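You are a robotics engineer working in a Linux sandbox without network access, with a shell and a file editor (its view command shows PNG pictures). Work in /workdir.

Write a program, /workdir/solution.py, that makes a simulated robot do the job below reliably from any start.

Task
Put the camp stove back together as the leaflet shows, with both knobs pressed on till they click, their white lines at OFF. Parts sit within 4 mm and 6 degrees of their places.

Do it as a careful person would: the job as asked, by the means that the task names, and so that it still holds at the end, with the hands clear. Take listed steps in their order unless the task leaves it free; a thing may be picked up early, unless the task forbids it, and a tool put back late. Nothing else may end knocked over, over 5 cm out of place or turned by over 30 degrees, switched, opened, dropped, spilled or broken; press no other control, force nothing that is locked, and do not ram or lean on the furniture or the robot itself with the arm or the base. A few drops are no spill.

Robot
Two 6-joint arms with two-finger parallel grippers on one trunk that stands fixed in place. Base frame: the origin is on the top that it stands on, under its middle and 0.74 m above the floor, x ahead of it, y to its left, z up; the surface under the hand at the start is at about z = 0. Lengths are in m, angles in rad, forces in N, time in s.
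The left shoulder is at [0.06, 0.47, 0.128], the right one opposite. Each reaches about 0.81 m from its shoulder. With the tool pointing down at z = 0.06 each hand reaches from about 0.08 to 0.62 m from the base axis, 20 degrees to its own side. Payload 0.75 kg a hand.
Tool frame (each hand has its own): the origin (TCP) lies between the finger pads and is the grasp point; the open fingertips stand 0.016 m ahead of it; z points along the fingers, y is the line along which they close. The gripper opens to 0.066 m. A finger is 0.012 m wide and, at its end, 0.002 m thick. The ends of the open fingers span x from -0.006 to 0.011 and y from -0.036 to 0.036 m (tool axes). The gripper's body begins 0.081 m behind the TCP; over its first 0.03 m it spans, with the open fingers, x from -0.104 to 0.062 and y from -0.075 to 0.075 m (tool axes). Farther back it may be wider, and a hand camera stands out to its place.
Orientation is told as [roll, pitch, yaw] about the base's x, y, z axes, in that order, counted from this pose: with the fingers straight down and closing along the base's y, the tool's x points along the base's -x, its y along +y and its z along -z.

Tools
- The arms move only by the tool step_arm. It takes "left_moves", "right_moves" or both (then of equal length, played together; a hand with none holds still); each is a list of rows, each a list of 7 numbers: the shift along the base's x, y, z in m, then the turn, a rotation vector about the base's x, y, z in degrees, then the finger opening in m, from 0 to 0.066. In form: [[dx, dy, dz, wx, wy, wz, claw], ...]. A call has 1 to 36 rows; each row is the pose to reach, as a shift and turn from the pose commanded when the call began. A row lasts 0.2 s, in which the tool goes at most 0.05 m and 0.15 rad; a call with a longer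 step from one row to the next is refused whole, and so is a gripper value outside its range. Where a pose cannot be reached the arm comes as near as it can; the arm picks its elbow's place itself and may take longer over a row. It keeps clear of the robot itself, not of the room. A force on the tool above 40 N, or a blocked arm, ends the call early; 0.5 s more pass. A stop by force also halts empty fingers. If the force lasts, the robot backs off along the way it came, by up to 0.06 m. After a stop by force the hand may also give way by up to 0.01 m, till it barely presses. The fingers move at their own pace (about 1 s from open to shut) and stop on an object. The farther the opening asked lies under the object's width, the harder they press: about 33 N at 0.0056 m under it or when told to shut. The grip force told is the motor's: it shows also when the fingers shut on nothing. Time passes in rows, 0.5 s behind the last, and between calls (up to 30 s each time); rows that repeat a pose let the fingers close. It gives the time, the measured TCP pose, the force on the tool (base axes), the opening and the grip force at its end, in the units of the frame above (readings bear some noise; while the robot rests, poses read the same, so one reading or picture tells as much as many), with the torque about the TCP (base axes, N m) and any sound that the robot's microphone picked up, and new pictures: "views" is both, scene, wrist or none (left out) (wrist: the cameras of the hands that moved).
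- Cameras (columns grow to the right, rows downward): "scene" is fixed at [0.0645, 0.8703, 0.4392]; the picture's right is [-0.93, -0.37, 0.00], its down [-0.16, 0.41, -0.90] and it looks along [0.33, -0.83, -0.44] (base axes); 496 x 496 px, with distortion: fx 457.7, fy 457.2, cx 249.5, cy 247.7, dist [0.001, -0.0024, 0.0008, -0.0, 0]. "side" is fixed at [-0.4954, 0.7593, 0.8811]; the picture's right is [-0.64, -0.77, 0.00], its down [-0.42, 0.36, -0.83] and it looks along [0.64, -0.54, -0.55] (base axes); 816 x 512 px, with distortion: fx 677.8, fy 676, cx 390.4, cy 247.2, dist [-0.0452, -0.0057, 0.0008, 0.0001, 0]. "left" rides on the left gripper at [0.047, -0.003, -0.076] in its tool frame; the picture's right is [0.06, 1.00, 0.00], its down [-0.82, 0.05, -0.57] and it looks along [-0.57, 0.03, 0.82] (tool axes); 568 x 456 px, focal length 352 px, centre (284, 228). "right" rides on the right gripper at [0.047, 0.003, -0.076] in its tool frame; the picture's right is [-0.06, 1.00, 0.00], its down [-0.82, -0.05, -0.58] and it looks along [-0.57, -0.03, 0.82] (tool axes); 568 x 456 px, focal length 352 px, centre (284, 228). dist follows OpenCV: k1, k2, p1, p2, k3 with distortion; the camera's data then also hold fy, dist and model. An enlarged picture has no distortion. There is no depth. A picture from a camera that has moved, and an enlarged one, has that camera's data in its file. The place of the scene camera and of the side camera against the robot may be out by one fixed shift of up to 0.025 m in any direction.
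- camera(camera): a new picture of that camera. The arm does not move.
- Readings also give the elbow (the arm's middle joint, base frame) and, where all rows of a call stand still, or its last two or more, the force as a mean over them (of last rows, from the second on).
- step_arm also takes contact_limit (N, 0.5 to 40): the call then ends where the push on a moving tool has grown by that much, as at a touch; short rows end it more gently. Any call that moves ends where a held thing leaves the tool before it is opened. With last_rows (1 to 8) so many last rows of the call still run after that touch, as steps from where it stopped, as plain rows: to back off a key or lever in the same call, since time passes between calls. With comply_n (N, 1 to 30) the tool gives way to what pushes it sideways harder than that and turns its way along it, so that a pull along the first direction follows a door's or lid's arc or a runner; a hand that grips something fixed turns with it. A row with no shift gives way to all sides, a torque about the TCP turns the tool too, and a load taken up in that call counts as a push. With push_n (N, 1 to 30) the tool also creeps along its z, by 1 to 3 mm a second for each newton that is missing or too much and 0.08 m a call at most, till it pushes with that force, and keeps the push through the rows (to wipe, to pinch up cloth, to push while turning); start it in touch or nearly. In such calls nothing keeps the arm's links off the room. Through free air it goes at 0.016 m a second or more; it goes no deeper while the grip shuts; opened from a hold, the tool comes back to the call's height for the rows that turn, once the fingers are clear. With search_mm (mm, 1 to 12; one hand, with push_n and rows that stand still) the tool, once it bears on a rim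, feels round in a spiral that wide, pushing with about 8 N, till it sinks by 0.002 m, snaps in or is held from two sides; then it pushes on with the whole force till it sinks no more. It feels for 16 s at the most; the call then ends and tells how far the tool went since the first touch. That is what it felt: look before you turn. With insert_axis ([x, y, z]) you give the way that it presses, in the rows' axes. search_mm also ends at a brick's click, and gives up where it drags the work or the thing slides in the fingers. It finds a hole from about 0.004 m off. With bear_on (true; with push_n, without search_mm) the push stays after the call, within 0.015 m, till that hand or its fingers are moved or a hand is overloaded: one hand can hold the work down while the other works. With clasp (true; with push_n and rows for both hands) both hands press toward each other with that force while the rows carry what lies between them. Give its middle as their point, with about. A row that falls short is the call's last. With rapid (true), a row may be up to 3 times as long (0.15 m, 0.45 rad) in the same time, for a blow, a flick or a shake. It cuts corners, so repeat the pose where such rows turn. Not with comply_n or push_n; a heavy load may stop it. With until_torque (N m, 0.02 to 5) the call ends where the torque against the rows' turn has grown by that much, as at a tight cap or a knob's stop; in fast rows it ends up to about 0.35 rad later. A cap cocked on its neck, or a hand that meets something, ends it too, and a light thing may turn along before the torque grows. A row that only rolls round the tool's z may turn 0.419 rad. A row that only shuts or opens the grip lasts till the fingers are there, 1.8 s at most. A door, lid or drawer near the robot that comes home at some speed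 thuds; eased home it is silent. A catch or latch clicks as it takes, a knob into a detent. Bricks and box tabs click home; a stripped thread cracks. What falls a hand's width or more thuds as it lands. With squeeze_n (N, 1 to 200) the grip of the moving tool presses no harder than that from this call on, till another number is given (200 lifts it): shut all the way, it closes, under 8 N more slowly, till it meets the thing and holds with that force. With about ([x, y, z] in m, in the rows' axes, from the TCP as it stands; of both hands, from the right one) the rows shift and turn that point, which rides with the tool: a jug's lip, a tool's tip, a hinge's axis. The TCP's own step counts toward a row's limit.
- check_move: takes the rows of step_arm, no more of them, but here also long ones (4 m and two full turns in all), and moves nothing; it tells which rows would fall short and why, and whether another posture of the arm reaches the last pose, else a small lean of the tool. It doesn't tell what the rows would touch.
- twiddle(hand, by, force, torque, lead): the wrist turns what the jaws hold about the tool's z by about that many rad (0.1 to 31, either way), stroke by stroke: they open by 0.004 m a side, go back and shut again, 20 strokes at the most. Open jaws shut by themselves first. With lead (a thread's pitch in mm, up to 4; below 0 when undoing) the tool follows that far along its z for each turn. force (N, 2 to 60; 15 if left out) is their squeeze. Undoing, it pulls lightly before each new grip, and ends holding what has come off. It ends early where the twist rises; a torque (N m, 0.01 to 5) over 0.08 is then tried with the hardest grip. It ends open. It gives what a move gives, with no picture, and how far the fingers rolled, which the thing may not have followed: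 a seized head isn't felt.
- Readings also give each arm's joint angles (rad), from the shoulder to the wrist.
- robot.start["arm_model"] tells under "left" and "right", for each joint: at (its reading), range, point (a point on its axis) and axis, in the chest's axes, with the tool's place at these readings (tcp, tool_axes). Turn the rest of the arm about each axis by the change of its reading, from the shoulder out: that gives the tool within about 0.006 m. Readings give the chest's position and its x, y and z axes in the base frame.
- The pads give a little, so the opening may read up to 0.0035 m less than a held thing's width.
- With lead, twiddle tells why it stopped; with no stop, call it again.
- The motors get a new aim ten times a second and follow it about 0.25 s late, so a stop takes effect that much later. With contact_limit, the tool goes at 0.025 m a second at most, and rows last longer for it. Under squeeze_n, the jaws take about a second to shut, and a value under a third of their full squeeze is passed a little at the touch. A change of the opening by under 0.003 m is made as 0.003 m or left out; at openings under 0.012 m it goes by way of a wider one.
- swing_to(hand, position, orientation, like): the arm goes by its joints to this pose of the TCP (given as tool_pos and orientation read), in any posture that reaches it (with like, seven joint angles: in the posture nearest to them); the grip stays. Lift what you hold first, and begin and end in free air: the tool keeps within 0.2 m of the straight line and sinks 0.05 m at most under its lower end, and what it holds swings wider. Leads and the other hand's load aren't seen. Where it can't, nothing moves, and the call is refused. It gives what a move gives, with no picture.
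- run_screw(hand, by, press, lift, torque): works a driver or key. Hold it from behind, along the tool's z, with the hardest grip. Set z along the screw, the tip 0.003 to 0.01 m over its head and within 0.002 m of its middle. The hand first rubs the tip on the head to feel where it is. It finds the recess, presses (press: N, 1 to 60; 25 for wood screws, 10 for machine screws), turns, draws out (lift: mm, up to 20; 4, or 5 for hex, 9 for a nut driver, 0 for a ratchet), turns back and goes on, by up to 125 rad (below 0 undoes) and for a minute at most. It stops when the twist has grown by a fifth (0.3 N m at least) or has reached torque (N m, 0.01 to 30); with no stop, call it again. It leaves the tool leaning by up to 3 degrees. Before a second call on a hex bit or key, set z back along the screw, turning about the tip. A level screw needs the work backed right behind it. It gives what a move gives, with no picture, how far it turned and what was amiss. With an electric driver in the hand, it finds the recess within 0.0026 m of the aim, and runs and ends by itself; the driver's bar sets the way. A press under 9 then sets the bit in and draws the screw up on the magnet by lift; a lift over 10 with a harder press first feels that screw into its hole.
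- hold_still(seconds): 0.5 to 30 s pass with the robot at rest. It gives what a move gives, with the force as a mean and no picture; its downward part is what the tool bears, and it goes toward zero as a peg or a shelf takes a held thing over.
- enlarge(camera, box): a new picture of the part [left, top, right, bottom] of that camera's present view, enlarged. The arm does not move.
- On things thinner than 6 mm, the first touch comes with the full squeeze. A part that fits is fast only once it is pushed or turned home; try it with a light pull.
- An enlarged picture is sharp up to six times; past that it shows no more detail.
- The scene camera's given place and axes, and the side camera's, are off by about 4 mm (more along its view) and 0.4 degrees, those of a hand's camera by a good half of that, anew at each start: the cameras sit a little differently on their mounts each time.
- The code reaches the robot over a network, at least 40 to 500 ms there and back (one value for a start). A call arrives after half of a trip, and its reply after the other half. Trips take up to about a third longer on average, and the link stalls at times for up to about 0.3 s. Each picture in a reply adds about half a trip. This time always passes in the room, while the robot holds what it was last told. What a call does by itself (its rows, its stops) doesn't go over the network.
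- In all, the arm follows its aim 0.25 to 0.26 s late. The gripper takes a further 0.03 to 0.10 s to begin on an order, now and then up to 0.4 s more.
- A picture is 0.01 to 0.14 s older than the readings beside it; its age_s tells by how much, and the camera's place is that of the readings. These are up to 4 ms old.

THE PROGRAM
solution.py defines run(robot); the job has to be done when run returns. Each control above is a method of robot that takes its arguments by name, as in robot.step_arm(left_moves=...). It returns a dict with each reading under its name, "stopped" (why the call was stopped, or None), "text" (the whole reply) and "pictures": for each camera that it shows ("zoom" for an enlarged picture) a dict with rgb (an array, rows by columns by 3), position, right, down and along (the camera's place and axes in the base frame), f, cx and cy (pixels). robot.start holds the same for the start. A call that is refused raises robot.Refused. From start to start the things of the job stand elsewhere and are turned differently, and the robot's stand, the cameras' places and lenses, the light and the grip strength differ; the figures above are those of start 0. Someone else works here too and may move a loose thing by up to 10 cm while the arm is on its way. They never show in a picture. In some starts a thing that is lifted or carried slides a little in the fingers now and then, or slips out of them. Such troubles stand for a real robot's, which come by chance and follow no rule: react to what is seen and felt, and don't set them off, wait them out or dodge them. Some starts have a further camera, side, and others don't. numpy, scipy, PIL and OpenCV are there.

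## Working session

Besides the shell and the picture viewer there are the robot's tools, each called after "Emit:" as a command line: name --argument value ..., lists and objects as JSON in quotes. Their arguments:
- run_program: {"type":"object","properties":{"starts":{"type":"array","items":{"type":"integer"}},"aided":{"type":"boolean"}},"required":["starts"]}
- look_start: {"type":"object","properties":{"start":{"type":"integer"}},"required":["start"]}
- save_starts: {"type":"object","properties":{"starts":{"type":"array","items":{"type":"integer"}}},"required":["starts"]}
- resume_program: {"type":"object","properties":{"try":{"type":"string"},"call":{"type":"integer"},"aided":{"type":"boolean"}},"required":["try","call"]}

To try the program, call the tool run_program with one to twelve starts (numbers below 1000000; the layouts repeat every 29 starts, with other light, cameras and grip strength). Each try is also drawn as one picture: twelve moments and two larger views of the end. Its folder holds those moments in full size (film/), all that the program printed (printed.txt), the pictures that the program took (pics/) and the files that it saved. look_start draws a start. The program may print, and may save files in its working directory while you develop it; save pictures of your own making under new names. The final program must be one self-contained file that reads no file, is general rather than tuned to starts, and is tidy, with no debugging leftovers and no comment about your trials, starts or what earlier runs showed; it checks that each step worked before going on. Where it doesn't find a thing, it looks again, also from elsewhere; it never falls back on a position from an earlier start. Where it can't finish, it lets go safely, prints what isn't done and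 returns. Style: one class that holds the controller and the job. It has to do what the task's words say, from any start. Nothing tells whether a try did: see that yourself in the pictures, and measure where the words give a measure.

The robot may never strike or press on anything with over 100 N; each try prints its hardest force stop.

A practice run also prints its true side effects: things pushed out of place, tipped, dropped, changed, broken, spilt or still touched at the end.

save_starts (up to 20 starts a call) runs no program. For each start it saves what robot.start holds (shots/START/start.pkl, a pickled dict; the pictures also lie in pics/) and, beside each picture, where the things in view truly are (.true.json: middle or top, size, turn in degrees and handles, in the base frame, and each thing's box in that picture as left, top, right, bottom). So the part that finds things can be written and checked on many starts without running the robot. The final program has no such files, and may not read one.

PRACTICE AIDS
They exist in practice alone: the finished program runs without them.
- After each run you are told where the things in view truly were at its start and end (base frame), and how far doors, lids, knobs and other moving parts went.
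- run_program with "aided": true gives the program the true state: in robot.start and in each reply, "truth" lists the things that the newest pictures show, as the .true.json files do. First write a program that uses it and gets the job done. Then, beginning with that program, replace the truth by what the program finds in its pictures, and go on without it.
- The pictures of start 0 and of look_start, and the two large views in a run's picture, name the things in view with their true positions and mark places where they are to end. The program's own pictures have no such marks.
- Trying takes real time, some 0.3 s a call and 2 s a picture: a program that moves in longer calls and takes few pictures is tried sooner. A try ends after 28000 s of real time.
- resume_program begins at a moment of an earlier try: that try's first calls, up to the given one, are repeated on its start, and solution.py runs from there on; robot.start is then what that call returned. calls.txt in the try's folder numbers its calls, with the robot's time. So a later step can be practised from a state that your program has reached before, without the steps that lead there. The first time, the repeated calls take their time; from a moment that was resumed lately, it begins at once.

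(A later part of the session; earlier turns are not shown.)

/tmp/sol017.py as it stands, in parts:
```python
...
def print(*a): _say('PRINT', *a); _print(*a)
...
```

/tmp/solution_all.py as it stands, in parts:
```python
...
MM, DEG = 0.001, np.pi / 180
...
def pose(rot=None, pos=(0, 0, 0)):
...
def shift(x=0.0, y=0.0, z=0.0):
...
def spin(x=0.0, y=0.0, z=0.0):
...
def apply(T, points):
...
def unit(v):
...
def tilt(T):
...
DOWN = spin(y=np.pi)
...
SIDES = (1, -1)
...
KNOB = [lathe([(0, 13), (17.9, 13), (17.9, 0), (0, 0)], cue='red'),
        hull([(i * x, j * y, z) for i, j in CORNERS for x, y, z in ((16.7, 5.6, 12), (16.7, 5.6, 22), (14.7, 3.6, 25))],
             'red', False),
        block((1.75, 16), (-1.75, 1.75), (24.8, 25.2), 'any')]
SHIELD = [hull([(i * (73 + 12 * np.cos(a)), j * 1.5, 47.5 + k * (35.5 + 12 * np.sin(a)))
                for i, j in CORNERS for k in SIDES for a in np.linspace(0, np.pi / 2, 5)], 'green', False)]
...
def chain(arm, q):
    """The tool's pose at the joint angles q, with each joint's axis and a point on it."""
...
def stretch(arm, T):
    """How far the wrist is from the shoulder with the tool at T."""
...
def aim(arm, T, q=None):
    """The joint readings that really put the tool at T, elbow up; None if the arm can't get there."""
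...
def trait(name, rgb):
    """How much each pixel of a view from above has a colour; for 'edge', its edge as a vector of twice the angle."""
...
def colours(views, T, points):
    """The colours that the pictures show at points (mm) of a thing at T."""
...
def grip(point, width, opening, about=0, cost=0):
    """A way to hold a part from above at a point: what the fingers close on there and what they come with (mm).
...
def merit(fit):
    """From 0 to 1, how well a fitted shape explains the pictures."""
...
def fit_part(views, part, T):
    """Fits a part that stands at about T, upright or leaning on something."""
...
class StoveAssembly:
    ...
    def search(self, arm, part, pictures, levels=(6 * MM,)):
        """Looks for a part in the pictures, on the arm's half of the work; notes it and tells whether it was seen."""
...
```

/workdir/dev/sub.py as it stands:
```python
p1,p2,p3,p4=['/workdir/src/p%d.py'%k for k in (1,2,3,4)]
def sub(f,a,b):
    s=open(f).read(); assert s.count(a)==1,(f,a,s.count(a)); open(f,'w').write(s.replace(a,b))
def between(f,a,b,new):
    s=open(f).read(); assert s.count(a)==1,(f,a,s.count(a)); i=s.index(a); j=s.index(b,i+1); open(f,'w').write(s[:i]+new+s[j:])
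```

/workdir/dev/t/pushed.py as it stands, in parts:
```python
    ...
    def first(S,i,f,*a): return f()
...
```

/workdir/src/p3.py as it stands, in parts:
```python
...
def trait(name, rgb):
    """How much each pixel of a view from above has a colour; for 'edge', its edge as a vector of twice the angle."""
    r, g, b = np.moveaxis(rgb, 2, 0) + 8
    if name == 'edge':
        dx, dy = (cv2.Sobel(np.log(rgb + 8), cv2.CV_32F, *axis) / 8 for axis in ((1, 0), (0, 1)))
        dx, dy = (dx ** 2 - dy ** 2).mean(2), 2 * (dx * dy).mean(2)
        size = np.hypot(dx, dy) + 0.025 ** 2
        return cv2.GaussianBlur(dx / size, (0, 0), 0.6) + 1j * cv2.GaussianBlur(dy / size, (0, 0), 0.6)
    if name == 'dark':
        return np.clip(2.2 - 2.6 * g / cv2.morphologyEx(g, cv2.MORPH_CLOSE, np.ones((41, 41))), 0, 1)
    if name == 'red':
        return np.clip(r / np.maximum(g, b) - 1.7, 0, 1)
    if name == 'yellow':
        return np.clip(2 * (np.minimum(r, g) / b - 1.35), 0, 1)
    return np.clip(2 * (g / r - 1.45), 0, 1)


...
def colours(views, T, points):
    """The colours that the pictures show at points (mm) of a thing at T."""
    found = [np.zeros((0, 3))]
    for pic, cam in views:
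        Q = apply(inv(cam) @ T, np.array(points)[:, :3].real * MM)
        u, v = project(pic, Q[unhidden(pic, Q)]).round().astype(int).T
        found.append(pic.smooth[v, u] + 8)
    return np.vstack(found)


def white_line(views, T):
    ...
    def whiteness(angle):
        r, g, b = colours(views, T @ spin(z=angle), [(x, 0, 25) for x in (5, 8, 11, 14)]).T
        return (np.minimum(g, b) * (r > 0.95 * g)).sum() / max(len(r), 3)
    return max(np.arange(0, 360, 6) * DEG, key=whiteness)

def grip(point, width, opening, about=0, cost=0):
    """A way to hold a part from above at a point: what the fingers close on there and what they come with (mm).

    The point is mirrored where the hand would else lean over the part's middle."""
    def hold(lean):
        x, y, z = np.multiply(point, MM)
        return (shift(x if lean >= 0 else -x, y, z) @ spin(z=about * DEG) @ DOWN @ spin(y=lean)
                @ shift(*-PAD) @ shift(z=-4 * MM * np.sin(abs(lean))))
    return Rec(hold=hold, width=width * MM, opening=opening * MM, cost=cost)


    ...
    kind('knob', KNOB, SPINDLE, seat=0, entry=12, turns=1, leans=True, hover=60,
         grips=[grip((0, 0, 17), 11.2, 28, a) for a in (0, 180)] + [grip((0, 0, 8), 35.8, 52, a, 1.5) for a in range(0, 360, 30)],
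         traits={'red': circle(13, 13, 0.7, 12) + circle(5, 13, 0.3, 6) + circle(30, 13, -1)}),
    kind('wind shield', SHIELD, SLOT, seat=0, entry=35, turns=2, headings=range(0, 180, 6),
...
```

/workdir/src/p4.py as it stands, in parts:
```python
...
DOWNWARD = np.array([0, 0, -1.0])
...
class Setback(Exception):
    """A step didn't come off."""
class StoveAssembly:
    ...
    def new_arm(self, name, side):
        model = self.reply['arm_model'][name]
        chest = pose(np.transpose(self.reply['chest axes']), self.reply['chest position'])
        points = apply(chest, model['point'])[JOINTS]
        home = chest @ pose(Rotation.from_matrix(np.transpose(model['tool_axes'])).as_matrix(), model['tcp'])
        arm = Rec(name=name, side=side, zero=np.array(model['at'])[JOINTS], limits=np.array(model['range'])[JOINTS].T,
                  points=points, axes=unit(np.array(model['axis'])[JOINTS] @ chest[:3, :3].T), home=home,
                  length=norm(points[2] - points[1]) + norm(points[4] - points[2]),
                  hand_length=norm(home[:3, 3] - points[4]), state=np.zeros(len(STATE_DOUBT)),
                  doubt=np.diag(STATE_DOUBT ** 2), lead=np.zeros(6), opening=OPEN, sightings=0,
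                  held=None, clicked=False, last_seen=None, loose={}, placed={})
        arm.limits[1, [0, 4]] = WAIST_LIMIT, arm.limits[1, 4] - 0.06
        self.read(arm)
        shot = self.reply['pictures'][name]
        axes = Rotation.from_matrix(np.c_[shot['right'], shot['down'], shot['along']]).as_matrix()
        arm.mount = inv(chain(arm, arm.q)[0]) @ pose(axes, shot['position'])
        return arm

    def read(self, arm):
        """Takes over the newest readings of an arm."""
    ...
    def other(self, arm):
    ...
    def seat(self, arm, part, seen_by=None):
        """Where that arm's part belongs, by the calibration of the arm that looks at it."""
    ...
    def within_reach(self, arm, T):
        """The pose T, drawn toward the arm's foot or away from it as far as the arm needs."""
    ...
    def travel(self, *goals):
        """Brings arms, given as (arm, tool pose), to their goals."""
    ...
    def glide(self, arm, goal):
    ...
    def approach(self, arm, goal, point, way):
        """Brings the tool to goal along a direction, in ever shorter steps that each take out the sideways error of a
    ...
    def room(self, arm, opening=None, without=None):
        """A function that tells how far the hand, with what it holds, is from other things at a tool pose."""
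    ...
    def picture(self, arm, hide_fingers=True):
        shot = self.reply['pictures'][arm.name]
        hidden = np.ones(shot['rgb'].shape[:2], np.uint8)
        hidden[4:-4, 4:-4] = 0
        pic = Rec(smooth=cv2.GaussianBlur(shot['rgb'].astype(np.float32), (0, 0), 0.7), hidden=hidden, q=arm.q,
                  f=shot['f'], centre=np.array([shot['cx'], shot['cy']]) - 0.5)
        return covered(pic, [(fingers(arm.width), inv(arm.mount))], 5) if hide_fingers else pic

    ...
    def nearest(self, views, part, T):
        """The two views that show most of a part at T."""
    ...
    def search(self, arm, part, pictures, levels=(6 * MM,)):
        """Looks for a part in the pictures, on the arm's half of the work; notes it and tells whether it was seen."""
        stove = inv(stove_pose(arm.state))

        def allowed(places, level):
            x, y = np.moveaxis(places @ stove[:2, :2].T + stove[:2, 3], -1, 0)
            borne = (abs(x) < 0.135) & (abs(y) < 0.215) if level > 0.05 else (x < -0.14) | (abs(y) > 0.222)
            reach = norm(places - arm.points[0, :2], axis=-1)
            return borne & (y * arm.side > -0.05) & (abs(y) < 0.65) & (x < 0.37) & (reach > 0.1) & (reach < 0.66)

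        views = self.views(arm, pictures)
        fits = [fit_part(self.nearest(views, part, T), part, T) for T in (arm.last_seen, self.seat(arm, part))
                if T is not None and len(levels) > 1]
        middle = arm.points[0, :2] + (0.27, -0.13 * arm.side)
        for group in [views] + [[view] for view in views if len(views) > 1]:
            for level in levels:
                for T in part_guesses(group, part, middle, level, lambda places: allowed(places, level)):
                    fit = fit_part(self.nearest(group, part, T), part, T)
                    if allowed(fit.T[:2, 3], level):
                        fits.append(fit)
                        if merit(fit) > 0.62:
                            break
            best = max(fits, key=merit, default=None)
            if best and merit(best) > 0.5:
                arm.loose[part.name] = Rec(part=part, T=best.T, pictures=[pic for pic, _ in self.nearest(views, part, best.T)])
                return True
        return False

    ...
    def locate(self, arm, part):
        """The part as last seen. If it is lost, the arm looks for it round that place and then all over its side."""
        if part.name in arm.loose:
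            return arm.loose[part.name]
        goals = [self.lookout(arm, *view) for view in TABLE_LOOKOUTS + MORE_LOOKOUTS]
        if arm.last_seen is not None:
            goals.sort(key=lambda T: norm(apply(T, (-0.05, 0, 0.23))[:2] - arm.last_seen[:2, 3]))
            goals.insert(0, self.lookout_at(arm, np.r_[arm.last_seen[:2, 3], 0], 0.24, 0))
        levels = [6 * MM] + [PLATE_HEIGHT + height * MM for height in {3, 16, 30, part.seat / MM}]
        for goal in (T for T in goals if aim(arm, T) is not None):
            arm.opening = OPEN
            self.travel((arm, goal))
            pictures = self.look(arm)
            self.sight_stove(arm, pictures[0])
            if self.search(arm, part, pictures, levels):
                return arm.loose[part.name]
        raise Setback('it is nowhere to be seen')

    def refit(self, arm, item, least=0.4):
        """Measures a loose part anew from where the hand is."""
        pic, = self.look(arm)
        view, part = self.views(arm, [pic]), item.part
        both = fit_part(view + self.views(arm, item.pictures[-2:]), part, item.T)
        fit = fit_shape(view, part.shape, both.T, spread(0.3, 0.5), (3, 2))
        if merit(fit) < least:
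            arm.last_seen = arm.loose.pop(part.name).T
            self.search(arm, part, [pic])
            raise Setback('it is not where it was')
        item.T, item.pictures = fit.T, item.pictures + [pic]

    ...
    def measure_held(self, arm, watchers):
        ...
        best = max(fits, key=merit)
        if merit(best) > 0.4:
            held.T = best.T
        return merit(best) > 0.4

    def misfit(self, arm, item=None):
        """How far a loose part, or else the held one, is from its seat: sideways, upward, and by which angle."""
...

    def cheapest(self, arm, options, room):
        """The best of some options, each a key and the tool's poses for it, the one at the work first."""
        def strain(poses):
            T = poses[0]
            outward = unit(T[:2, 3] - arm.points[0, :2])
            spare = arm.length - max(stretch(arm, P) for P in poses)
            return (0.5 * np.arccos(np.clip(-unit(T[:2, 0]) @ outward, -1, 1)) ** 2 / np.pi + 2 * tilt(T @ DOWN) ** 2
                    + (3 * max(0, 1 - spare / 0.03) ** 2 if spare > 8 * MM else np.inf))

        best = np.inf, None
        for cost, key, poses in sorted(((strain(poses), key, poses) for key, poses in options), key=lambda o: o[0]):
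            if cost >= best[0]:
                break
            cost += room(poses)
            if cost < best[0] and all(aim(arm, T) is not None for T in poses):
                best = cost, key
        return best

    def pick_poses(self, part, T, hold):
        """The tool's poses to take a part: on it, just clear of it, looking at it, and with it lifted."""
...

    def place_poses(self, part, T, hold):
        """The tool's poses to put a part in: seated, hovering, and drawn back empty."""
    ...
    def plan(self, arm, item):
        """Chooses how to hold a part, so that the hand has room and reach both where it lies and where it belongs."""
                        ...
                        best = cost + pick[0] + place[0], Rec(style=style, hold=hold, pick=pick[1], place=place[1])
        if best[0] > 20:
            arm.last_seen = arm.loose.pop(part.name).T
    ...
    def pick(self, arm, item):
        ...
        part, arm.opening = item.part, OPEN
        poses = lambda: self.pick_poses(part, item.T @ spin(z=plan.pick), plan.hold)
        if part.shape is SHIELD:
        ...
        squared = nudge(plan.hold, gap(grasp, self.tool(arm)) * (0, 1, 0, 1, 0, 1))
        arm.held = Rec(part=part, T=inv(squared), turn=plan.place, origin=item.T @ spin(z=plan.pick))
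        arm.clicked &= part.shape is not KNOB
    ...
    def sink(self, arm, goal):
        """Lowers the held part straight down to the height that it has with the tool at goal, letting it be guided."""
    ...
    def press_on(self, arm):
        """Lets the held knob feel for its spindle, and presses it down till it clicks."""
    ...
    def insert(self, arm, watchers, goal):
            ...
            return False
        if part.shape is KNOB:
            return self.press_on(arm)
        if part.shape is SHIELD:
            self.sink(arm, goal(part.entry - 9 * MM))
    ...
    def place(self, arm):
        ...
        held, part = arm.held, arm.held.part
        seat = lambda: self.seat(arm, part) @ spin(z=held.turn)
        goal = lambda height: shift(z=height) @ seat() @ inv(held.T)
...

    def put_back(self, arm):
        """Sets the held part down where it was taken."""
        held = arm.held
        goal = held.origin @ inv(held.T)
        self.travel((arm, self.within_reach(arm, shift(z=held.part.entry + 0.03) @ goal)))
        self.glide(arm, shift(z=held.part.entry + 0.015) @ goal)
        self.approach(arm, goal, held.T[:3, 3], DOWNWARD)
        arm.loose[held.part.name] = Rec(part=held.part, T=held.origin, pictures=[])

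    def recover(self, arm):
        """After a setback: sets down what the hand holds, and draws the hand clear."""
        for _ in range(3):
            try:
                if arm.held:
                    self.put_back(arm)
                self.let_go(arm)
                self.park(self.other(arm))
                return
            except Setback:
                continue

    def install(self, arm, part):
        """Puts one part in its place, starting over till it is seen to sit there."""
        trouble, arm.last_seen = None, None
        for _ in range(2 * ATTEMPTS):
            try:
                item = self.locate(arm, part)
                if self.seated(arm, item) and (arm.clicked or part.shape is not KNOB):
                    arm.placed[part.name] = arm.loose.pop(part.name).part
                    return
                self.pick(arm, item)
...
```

```bash
cd /workdir && sed -n '/#5[0-9] .*DONE/,/#92/p' runs/020_start45/trace.txt | cut -c1-170; echo; sed -n '/#27[0-9]/,/#296/p' runs/020_start37/trace.txt | cut -c1-170; echo;  sed -n '/#6[0-9] /,/#8[0-9]/p' runs/020_start39/trace.txt | cut -c1-170; echo; sed -n '/#35[0-9] /,/#379/p' runs/020_start43/trace.txt | cut -c1-170; python dev/fits.py 020_start45 60 64 69 76 84 88
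```

```text
#271 t321 measure_held True m0.69 w5.6 rot[-0.1 -0.2  0.2] pos[-18.   -0.2 -73. ] off rot[-2.1 -0.1  0.3] pos[ 0.9 -1.  59.9]
#276 t325 approach short -0.1 aside 0.1
#277 t326 measure_held True m0.17 w5.6 rot[-0.  -0.1  0.2] pos[-18.   -0.1 -73. ] off rot[ 0.5 -0.2 -0.1] pos[-0.2 -0.1 16. ]
#281 t329 approach short -2.3 aside 2.3
#281 t329 insert FAILED
#283 t331 measure_held True m0.71 w5.6 rot[ 0.  -0.2  0.2] pos[-17.9  -0.1 -73.1] off rot[ 0.3 -0.3 -0.3] pos[ 1.1 -0.4 65.3]
#291 t338 approach short 0.2 aside 0.9
#292 t339 measure_held True m0.17 w5.6 rot[ 0.  -0.1  0.1] pos[-18.   -0.1 -73. ] off rot[ 0.3 -0.1 -0.1] pos[-0.4 -0.8 16.4]
#295 t342 approach short 0.9 aside 0.9
#298 t344 measure_held True m0.15 w5.6 rot[ 0.  -0.1  0.1] pos[-18.  -0. -73.] off rot[ 0.3 -0.4 -0. ] pos[-1.1 -0.6 -0.3]
#302 placed rot[ 0.2 -0.3  0. ] pos[-0.9 -0.4 -1.8] 0.72
#302 t349 install DONE left pan support
#303 t352 plan right pan support w6 lean -10 pick 0 place 90
#305 t354 refit m0.81 [ 482.7 -317.9    6.2] tilt 0 head 0
#305 t354 plan right pan support w6 lean -10 pick 0 place 90
#307 t356 refit m0.69 [ 482.5 -317.8    6.2] tilt 0 head 0
#311 t360 approach short -0.1 aside 0.8
#315 t368 measure_held True m0.16 w5.6 rot[ 0.2  9.7 -0.1] pos[  2.4   0.2 -74.9] off rot[ 3.6  0.  -0.5] pos[ 0.9  2.1 50.2]
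#325 t376 approach short -0.1 aside 0.5
#326 t377 measure_held True m0.15 w5.6 rot[-0.   9.8 -0.2] pos[  2.3   0.  -74.9] off rot[-0.6 -0.4 -0.6] pos[ 0.6 -0.5 16.2]
#333 t383 approach short -0.3 aside 0.0
#336 t385 measure_held True m0.66 w5.6 rot[-0.2  9.7 -0.2] pos[  2.4  -0.2 -74.9] off rot[0.2 0.2 0.2] pos[ 0.2 -0.2 -0.7]
#340 placed rot[-0.  -0.   0.2] pos[-0.2 -0.5 -1.3] 0.67
#340 t389 install DONE right pan support
#341 t392 plan left knob w11 lean -0 pick 5 place 0
#343 t395 refit m0.63 [500.6 487.1   9. ] tilt 1 head 4
#343 t395 plan left knob w11 lean -0 pick 4 place 0
#345 t397 refit m0.70 [500.6 487.1   8.7] tilt 1 head 4
#349 t401 approach short -0.2 aside 0.7
#353 t408 measure_held True m0.72 w10.9 rot[0.6 2.5 0.6] pos[ -2.8   0.2 -30.3] off rot[0.6 1.6 0.6] pos[-0.2  0.7 63.4]
#357 t412 approach short 0.5 aside 0.8
#358 t412 measure_held True m0.74 w10.9 rot[0.4 3.1 0.5] pos[ -3.    0.1 -30.1] off rot[-0.2  0.5  0. ] pos[-0.8 -0.2 21.4]
#360 t414 approach short -1.0 aside 0.6
   #361 step_arm stopped in row 8 (left hand): it sank and bears again, or is held from two sides; the commanded pose is now the measured one {'the left tool went since t
#365 placed rot[ 0.7  1.1 -0.4] pos[ 0.6  0.3 -2. ] 0.81
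#365 t421 install DONE left knob
#366 t423 plan right knob w11 lean -0 pick 48 place 0
#368 t426 refit m0.76 [ 547.5 -471.5    7.5] tilt 1 head 48
#368 t426 plan right knob w11 lean -0 pick 48 place 0
#370 t429 refit m0.69 [ 547.4 -471.8    7.1] tilt 2 head 49
#375 t433 approach short -0.6 aside 0.5
#379 t441 measure_held True m0.68 w10.9 rot[-0.3  0.  -0.2] pos[ -2.4  -0.1 -29.5] off rot[-3.6  0.3 -1.1] pos[-0.5 -2.4 60.1]
#385 t446 approach short 0.7 aside 0.3
#386 t447 measure_held True m0.67 w10.9 rot[-0.3  0.4 -0. ] pos[ -2.6  -0.2 -28.7] off rot[-0.3  0.2  0.4] pos[ 0.8  0.2 23.6]
#389 t450 approach short 0.1 aside 1.0
   #390 step_arm stopped in row 8 (right hand): it sank and bears again, or is held from two sides; the commanded pose is now the measured one {'the right tool went since
#394 placed rot[-0.2  3.4  0.2] pos[ 1.1 -0.4 -2.2] 0.73
#394 t458 install DONE right knob
#397 t464 search left wind shield False
#399 t466 search left wind shield False
#401 t470 search left wind shield False
#403 t472 search left wind shield False
#405 t475 search left wind shield False
#407 t478 search left wind shield [397.3 219.   53.2] tilt 6 head 0
#409 t481 search left wind shield False
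#409 refit SETBACK it is not where it was
#409 pick SETBACK it is not where it was
#415 t488 search left wind shield False
#417 t491 search left wind shield [394.9 219.7  48.1] tilt 6 head 0
#419 t494 search left wind shield False
#419 refit SETBACK it is not where it was
#419 pick SETBACK it is not where it was
#425 t501 search left wind shield False
#427 t504 search left wind shield [393.1 221.   47.5] tilt 7 head 0
#429 t507 search left wind shield False
#429 refit SETBACK it is not where it was
#429 pick SETBACK it is not where it was
#435 t514 search left wind shield False
#437 t516 search left wind shield [391.4 220.5  47.8] tilt 6 head 0
#439 t520 search left wind shield False
#439 refit SETBACK it is not where it was
#439 pick SETBACK it is not where it was
#445 t527 search left wind shield False
#447 t529 search left wind shield [389.7 221.3  46.3] tilt 7 head 0
#449 t532 search left wind shield False
#449 refit SETBACK it is not where it was
#449 pick SETBACK it is not where it was
#455 t539 search left wind shield False
#457 t542 search left wind shield [386.9 221.7  45.8] tilt 8 head 0
#459 t545 search left wind shield False
#459 refit SETBACK it is not where it was
#459 pick SETBACK it is not where it was
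#465 t552 search left wind shield False
#467 t555 search left wind shield [386.4 221.1  46.1] tilt 7 head 0
#469 t558 search left wind shield False
#469 refit SETBACK it is not where it was
#469 pick SETBACK it is not where it was
#475 t565 search left wind shield False
#477 t568 search left wind shield [386.1 220.4  45.7] tilt 7 head 0
#479 t571 search left wind shield False
#479 refit SETBACK it is not where it was
#479 pick SETBACK it is not where it was
#485 t578 search left wind shield False
#487 t580 search left wind shield [386.4 220.3  45.2] tilt 7 head 0
#489 t583 search left wind shield False
#489 refit SETBACK it is not where it was
#489 pick SETBACK it is not where it was
#495 t590 search left wind shield False
#497 t593 search left wind shield [385.6 220.6  45.5] tilt 7 head 0
#499 t596 search left wind shield False
#499 refit SETBACK it is not where it was
#499 pick SETBACK it is not where it was
#505 t603 search left wind shield False
#507 t606 search left wind shield [385.5 220.5  44.7] tilt 7 head 0
#509 t609 search left wind shield False
#509 refit SETBACK it is not where it was
#509 pick SETBACK it is not where it was
#515 t616 search left wind shield False
#517 t618 search left wind shield [386.6 220.6  46.7] tilt 7 head 0
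#519 t622 search left wind shield False
#519 refit SETBACK it is not where it was
#519 pick SETBACK it is not where it was
#523 install SETBACK left wind shield: it is not where it was
PRINT Stopped: left wind shield: it is not where it was
PRINT Not done: left wind shield, right wind shield

#60 t93 measure_held True m0.53 w2.9 rot[-1.  -1.3 -0. ] pos[ -1.8 -57.2 -22.1] off rot[-1.  -0.  -0.7] pos[-1.2 -0.2 38.2]
#64 t97 approach short -1.0 aside 0.8
#65 t98 measure_held True m0.50 w2.9 rot[ 0.8 -3.   0.3] pos[ -1.6 -57.  -22.5] off rot[ 1.9 -1.8  0.1] pos[ 0.2  1.  18. ]
#69 t102 approach short -1.0 aside 0.9
#73 t106 measure_held True m0.14 w2.9 rot[-1.6 -2.1  0.2] pos[ -2.4 -57.2 -20.6] off rot[-3.  1. -1.] pos[0.7 0.2 2.7]
#73 t106 insert FAILED
#75 t109 measure_held True m0.62 w2.9 rot[-0.8 -3.   0.3] pos[ -1.7 -57.1 -21.7] off rot[-2.2  1.2 -0.4] pos[ 2.9  0.5 30.8]
#82 t116 approach short -0.2 aside 0.5

#355 t404 approach short 0.4 aside 0.5
#356 t405 measure_held True m0.60 w10.9 rot[ -5.4  -1.  179.4] pos[ -1.9   0.2 -30.4] off rot[ 0.   0.1 -0.3] pos[ 0.3  0.5 22.6]
#359 t408 approach short -2.7 aside 2.2
#359 t408 insert FAILED
#361 t410 measure_held True m0.63 w10.9 rot[ -5.5  -1.5 179.2] pos[ -1.7   0.3 -31.1] off rot[-0.8  0.7 -0.6] pos[-0.   1.  61.5]
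#369 t416 approach short -2.0 aside 0.5
#370 t417 measure_held True m0.58 w10.9 rot[ -5.1  -1.  179.4] pos[ -1.9   0.2 -30.5] off rot[ 0.2 -0.2  0.3] pos[-0.2  0.5 20.7]
#374 t420 approach short -3.2 aside 1.6
   #375 step_arm stopped in row 8 (right hand): it sank and bears again, or is held from two sides; the commanded pose is now the measured one {'the right tool went since
#379 t429 sight_stove right no: n 29/80
[array([378.99, -39.53,  -3.42]), array([374.62, -36.2 ,   5.9 ])]
```

```bash
cd /workdir && cat > dev/tr.py <<'E'
import sys,re
run,A,B=sys.argv[1],int(sys.argv[2]),int(sys.argv[3])
for l in open(f'/workdir/runs/{run}/trace.txt'):
    m=re.search(r'#(\d+)',l)
    if m and A<=int(m.group(1))<=B: print(l.rstrip().replace('it sank and bears again, or is held from two sides; the commanded pose is now the measured one','sank')[:190])
E
cat > dev/scan.py <<'E'
import sys,re,glob,os
for d in sorted(glob.glob(f'/workdir/runs/{sys.argv[1]}_start*'),key=lambda d:int(d.split('start')[1])):
    out=[];last=None
    for l in open(d+'/trace.txt'):
        if "'snap'" in l or not re.search(r'SETBACK|FAILED|False|failed|   #|Traceback|Error|REFUSED',l): continue
        m=re.search(r'#(\d+)',l)
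        if 'SETBACK' in l and last==(m and m.group(1)): continue
        if 'SETBACK' in l: last=m.group(1)
        l=re.sub(r't\d+ ','',l.strip()); l=re.sub(r'; the commanded pose.*','',l); l=re.sub(r' w\d.*','',l) if 'measure_held' in l else l
        out.append(l[:130])
    print('==',os.path.basename(d),len(out)); print('   '+' | '.join(out[:22]))
E
python dev/tr.py 020_start45 50 92
```

```text
#52 t77 approach short -2.4 aside 1.2
#56 t85 measure_held True m0.69 w4.4 rot[ 0.8  2.6 -0.2] pos[ -2.7  57.4 -23. ] off rot[ 1.1  3.4 -0.1] pos[ 0.5 -2.4 34.6]
#61 t91 approach short 0.6 aside 0.5
#62 t92 measure_held True m0.36 w4.4 rot[ 0.4  3.5 -0.2] pos[ -2.7  57.3 -23.1] off rot[-0.7 -0.1 -0.5] pos[ 0.5 -0.5 20.5]
#65 t95 approach short -0.1 aside 0.6
#69 t99 sight_stove right no: n 68/112
#69 t99 measure_held True m0.33 w4.4 rot[ 2.2  4.1 -0.1] pos[ -3.6  57.7 -20.4] off rot[ 1.8 -1.1 -0.3] pos[0.2 0.5 2.6]
#69 t99 insert FAILED
#71 t102 measure_held True m0.66 w4.4 rot[ 1.   4.6 -0.2] pos[ -3.1  57.4 -22.7] off rot[ 0.6 -0.5 -0.5] pos[ 3.5 -0.8 37.2]
#76 t107 approach short 0.8 aside 0.9
#77 t108 measure_held True m0.48 w4.4 rot[ 0.8  4.6 -0.1] pos[ -3.1  57.4 -23. ] off rot[-0.2 -0.4 -0.2] pos[-0.6 -0.7 20.4]
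#80 t111 approach short 1.0 aside 0.4
#84 t115 sight_stove right no: n 66/111
#84 t115 measure_held True m0.28 w4.4 rot[ 1.3  3.9 -0.1] pos[ -3.3  57.7 -21.3] off rot[ 0.7 -0.5  0.2] pos[-0.3 -0.5  1.3]
#88 placed rot[ 1.   0.1 -0. ] pos[ 0.1 -0.4 -0.7] 0.53
#88 t121 install DONE right drip ring
#89 t123 plan left burner base w48 lean -0 pick -9 place -45
#91 t126 refit m0.71 [253.8 432.2   7.5] tilt 0 head -4
#91 t126 plan left burner base w48 lean -0 pick -4 place -45
```

View /tmp/a.png

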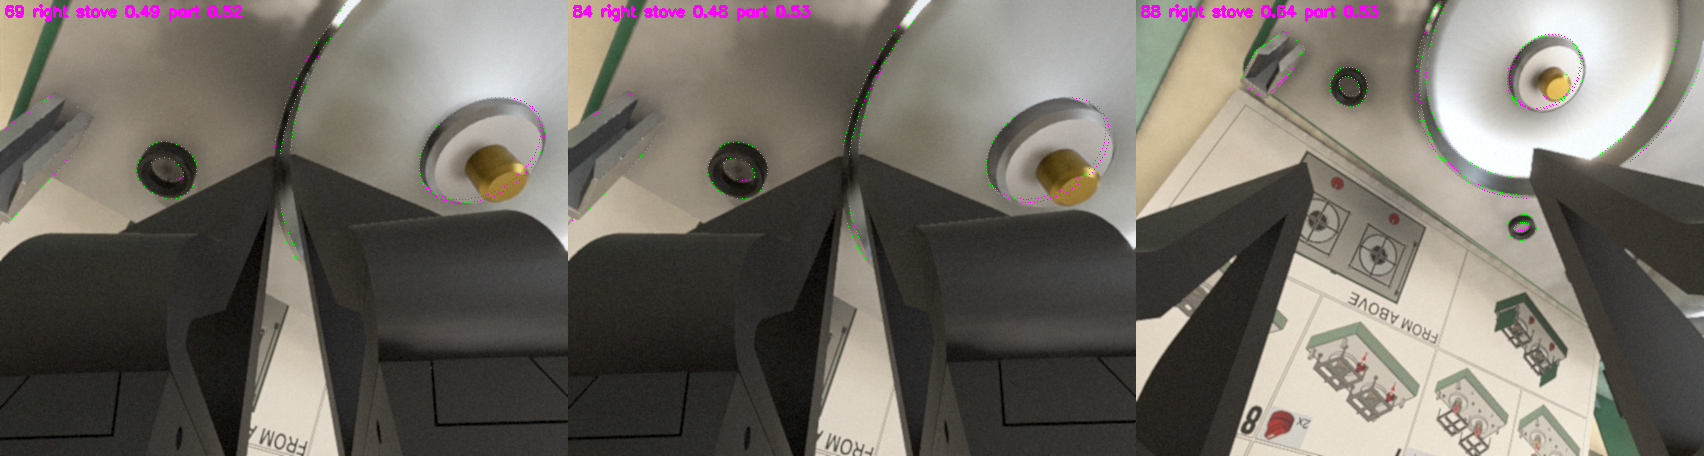

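```bash
cd /workdir && grep -l "slipped" runs/0*/trace.txt; for f in $(grep -l "slipped" runs/01[67]*/trace.txt); do r=$(basename $(dirname $f)); n=$(grep -m1 "slipped" $f | sed 's/#\([0-9]*\).*/\1/'); echo $r $n; python dev/calls.py $r $((n-2)) $((n)) | cut -c1-150; done; python - <<'E'
import re,glob,numpy as np
# swing of held parts between the planned lean and the measured pose
import collections
D=collections.defaultdict(list)
for f in glob.glob('/workdir/runs/02*/trace.txt')+glob.glob('/workdir/runs/017*/trace.txt'):
    cur=None;first=None
    for l in open(f):
        m=re.search(r'plan (\w+) (.*) w(\d+) lean (\S+)',l)
        if m: cur=(m.group(2),m.group(3),float(m.group(4))); first=None
        m=re.search(r'measure_held True.*?rot\[(.*?)\] pos\[(.*?)\]',l)
        if m and cur:
            r=np.array(m.group(1).split(),float); 
            from scipy.spatial.transform import Rotation as R
            t=np.degrees(np.arccos(R.from_rotvec(r,degrees=True).as_matrix()[2,2]))
            D[cur[:2]].append(round(t-abs(cur[2])))
for k,v in D.items(): print(k,len(v),np.percentile(v,[0,5,50,95,100]))
E
```

```text
runs/016_start7/trace.txt
runs/017_start11/trace.txt
runs/017_start28/trace.txt
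runs/020_start39/trace.txt
runs/020_start46/trace.txt
016_start7 267
265 l n1 cmd [-0. -0.  0.] [-0.  0. -0.] o0 moved [ 1.5  0.  -0.6] at [405.1 422.9  34.8] F [-8.1  1.1  0. ] w55.4  
266 l n3 cmd [ 1.   1.2 41.5] [-0.2 -2.   0.1] o0 moved [-1.8  1.1 29. ] at [403.3 424.   63.8] F [ 1.2 -0.2 -5.8] w55.4  
267 l n19 cmd [ -48.5 -369.4   87.6] [-2.  -1.3  3.1] o0 moved [ -41.9 -370.8   79.9] at [361.4  53.2 143.7] F [-4.1  4.8 -2.9] w0.0  
017_start11 246
244 l n1 cmd [0. 0. 0.] [-0. -0.  0.] o0 moved [-0.1 -0.1  0. ] at [470.5 317.6  80.9] F [-1.7  0.3  1.9] w5.5  
245 l n3 cmd [ 2.1 -2.4 46.9] [-0.6 -1.5  0.4] o0 moved [ 1.4 -3.3 30.3] at [471.9 314.3 111.2] F [ 0.4  0.  -7.7] w5.5  
246 l n15 cmd [-125.3 -229.    70.9] [  1.6   0.6 -79.2] o0 moved [-32.5 -99.8  88.5] at [439.4 214.5 199.7] F [-4.2  3.3 -3. ] w0.0  
017_start28 271
269 r n1 cmd [-0.3 -0.5 -3.8] [0. 0. 0.] o28 moved [ 0.5  0.2 -4.1] at [ 453.6 -314.6   80.3] F [1.6 1.3 3.8] w28.1  
270 r n1 cmd [0. 0. 0.] [-0. -0.  0.] o0 moved [-0.2  0.1 -0.3] at [ 453.4 -314.5   80. ] F [-0.4  0.   6.3] w5.4  
271 r n3 cmd [ 3.3  1.2 51.3] [ 0.3 -2.3 -0.5] o0 moved [ 0.9 -1.4 32.2] at [ 454.3 -315.9  112.2] F [-1.7 -1.8 -0.6] w0.0  
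('drip ring', '4') 107 [ 0.  0.  2.  4. 15.]
('burner base', '48') 101 [-2. -2.  1.  5. 10.]
('flame ring', '54') 102 [-1.  0.  0.  1.  3.]
('burner disc', '57') 98 [-2. -1.  1.  2.  4.]
('pan support', '6') 108 [-1.    0.    0.    2.65  3.  ]
('knob', '11') 172 [-8.  0.  2.  4.  4.]
('wind shield', '3') 116 [-1. -1.  0.  1.  1.]
('knob', '36') 16 [ 0.    0.    1.   36.75 51.  ]
```

```bash
cd /workdir && rm -rf src_v020 && cp -r src src_v020 && cat > /tmp/ed.py <<'E'
exec(open('/workdir/dev/sub.py').read())
# white balance and colour check
sub(p4,"""        arm.mount = inv(chain(arm, arm.q)[0]) @ pose(axes, shot['position'])
""","""        arm.mount = inv(chain(arm, arm.q)[0]) @ pose(axes, shot['position'])
        arm.white_balance = np.float32(shot['rgb'].mean() / shot['rgb'].mean((0, 1)))
""")
sub(p4,"""        pic = Rec(smooth=cv2.GaussianBlur(shot['rgb'].astype(np.float32), (0, 0), 0.7), hidden=hidden, q=arm.q,
""","""        pic = Rec(smooth=cv2.GaussianBlur(shot['rgb'] * arm.white_balance, (0, 0), 0.7), hidden=hidden, q=arm.q,
""")
sub(p3,"""        return np.clip(r / np.maximum(g, b) - 1.7, 0, 1)""","""        return np.clip(r / np.maximum(g, b) - 1.6, 0, 1)""")
sub(p3,"""np.clip(2 * (np.minimum(r, g) / b - 1.35), 0, 1)""","""np.clip(2.5 * (np.minimum(r, g) / b - 1.2), 0, 1)""")
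sub(p3,"""np.clip(2 * (g / r - 1.45), 0, 1)""","""np.clip(3 * (g / r - 1.38), 0, 1)""")
sub(p3,"""        found.append(pic.smooth[v, u] + 8)
    return np.vstack(found)
""","""        found.append(pic.smooth[v, u])
    return np.vstack(found)


def coloured(views, part, T):
    \"\"\"Whether the pictures show a part's own colour, if it has one, where it would be at T.\"\"\"
    for name in part.traits.keys() & {'red', 'yellow', 'green'}:
        found = colours(views, T, [probe for probe in part.traits[name] if probe[3] > 0])
        return len(found) > 0 and trait(name, found[None]).mean() > 0.3
    return True
""")
sub(p3,"""        r, g, b = colours(views, T @ spin(z=angle), [(x, 0, 25) for x in (5, 8, 11, 14)]).T
        return (np.minimum(g, b) * (r > 0.95 * g)).sum() / max(len(r), 3)""","""        r, g, b = colours(views, T @ spin(z=angle), [(x, 0, 25) for x in (5, 8, 11, 14)]).T + 8
        return (np.minimum(g, b) * (r > 0.9 * g)).sum() / max(len(r), 3)""")
# search: colour check, places that misled
sub(p4,"""        views = self.views(arm, pictures)
        fits = [fit_part(self.nearest(views, part, T), part, T) for T in (arm.last_seen, self.seat(arm, part))
                if T is not None and len(levels) > 1]
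""","""        def fit_at(group, T):
            group = self.nearest(group, part, T)
            fit = fit_part(group, part, T)
            misled = sum(norm(fit.T[:2, 3] - place) < 15 * MM for place in arm.misled)
            fit.count *= misled < 2 and coloured(group, part, fit.T)
            return fit

        views = self.views(arm, pictures)
        fits = [fit_at(views, T) for T in (arm.last_seen, self.seat(arm, part)) if T is not None and len(levels) > 1]
""")
sub(p4,"""                    fit = fit_part(self.nearest(group, part, T), part, T)
                    if allowed""","""                    fit = fit_at(group, T)
                    if allowed""")
sub(p4,"held=None, clicked=False, last_seen=None, loose={}, placed={})","held=None, clicked=False, last_seen=None, misled=[], loose={}, placed={})")
sub(p4,"""        raise Setback('it is nowhere to be seen')""","""        arm.misled = []
        raise Setback('it is nowhere to be seen')""")
sub(p4,"""            arm.last_seen = arm.loose.pop(part.name).T
            self.search(arm, part, [pic])""","""            arm.last_seen = arm.loose.pop(part.name).T
            arm.misled.append(item.T[:2, 3])
            self.search(arm, part, [pic])""")
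sub(p4,"trouble, arm.last_seen = None, None","trouble, arm.last_seen, arm.misled = None, None, []")
# grips
sub(p3,'''def grip(point, width, opening, about=0, cost=0):
    """A way to hold a part from above at a point: what the fingers close on there and what they come with (mm).

    The point is mirrored where the hand would else lean over the part's middle."""''','''def grip(point, width, opening, about=0, firm=True):
    """A way to hold a part from above at a point: what the fingers close on there and what they come with (mm).

    The point is mirrored where the hand would else lean over the part's middle. A grip that isn't firm enough to put
    the part in serves to stand it where it can be taken better."""''')
sub(p3,"opening=opening * MM, cost=cost)","opening=opening * MM, firm=firm)")
sub(p3,"grips=[grip((0, 0, 17), 11.2, 28, a) for a in (0, 180)] + [grip((0, 0, 8), 35.8, 52, a, 1.5) for a in range(0, 360, 30)],",
"grips=[grip((0, 0, 17), 11.2, 28, a) for a in (0, 180)]\n         + [grip((0, 0, 8), 35.8, 52, a, firm=False) for a in range(0, 360, 30)],")
between(p4,"    def cheapest(","    def pick_poses(",'''    def cheapest(self, arm, options, room):
        """The best of some options, each a cost, a key and the tool's poses for it, the one at the work first."""
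        def strain(poses):
            T = poses[0]
            outward = unit(T[:2, 3] - arm.points[0, :2])
            spare = arm.length - max(stretch(arm, P) for P in poses)
            return (0.5 * np.arccos(np.clip(-unit(T[:2, 0]) @ outward, -1, 1)) ** 2 / np.pi + 2 * tilt(T @ DOWN) ** 2
                    + (3 * max(0, 1 - spare / 0.03) ** 2 if spare > 8 * MM else np.inf))

        best = np.inf, None
        for cost, key, poses in sorted(((cost + strain(poses), key, poses) for cost, key, poses in options), key=lambda o: o[0]):
            if cost >= best[0]:
                break
            cost += room(poses)
            if cost < best[0] and all(aim(arm, T) is not None for T in poses):
                best = cost, key
        return best

''')
between(p4,"        best = np.inf, None\n        for lean in","        if best[0] > 20:",'''        turns = [(0, spin(z=angle)) for angle in part.turns]
        aside = [(1.5, shift(y=arm.side * 52 * MM))]
        rocked = [(0.8, S @ spin(x=s * 3.5 * DEG)) for _, S in turns for s in SIDES if part.shape is SHIELD]
        stances = turns + [(cost, S) for cost, S in rocked if tilt(item.T @ S) < 5.5 * DEG]
        best = np.inf, None
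        for lean in np.array([0, 10, -10, 20, -20, 30, -30]) * DEG:
            for style in part.grips:
                hold, targets = style.hold(lean), turns if style.firm else aside
                if 3 * lean ** 2 + targets[0][0] < best[0]:
                    pick = self.cheapest(arm, [(cost, S, self.pick_poses(part, item.T @ S, hold)) for cost, S in stances], at_pick)
                    place = self.cheapest(arm, [(cost, S, self.place_poses(part, seat @ S, hold)) for cost, S in targets], at_seat)
                    total = 3 * lean ** 2 + pick[0] + place[0]
                    if total < best[0]:
                        best = total, Rec(style=style, hold=hold, stance=pick[1], target=place[1])
''')
sub(p4,"self.pick_poses(part, item.T @ spin(z=plan.pick), plan.hold)","self.pick_poses(part, item.T @ plan.stance, plan.hold)")
sub(p4,"arm.held = Rec(part=part, T=inv(squared), turn=plan.place, origin=item.T @ spin(z=plan.pick))","arm.held = Rec(part=part, T=inv(squared), plan=plan, origin=item.T @ plan.stance)")
sub(p4,"seat = lambda: self.seat(arm, part) @ spin(z=held.turn)","seat = lambda: self.seat(arm, part) @ held.plan.target")
sub(p4,"""        if part.shape is KNOB:
            return self.press_on(arm)
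""","""        if not held.plan.style.firm:
            self.sink(arm, goal(0))
            return True
        if part.shape is KNOB:
            return self.press_on(arm)
""")
sub(p4,"""        if merit(best) > 0.4:
            held.T = best.T
""","""        if merit(best) > 0.4:
            held.T = best.T
        if tilt(held.T @ held.plan.hold) > 22 * DEG:
            raise Setback('it has swung in the fingers')
""")
between(p4,"    def put_back(","    def install(",'''    def put_back(self, arm):
        """Sets the held part down where it was taken, with the hand turned as it was then."""
        held, part = arm.held, arm.held.part
        grasp = held.origin @ held.plan.hold
        then, now = apply(held.origin, part.points), apply(grasp @ held.T, part.points)
        goal = shift(*(then - now).mean(0)[:2], max(then[:, 2].min() - now[:, 2].min(), -3 * MM)) @ grasp
        self.travel((arm, self.within_reach(arm, shift(z=part.entry + 0.03) @ goal)))
        self.glide(arm, shift(z=part.entry + 0.015) @ goal)
        self.approach(arm, goal, held.T[:3, 3], DOWNWARD)
        arm.loose[part.name] = Rec(part=part, T=held.origin, pictures=[])

    def recover(self, arm):
        """After a setback: sets down what the hand holds, and draws the hands clear."""
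        if arm.held:
            arm.last_seen = arm.held.origin
            self.persist(self.put_back, arm)
        self.persist(self.let_go, arm)
        self.persist(self.park, self.other(arm))

    def persist(self, action, arm):
        """Tries an action, and once more if the hand was stopped."""
        for _ in range(2):
            loaded = arm.held
            try:
                return action(arm)
            except Setback:
                if loaded and not arm.held and action == self.put_back:
                    return

''')
E
python /tmp/ed.py && grep -n "park(arm)" src/p4.py
```

```text
736:                    self.park(arm)
```

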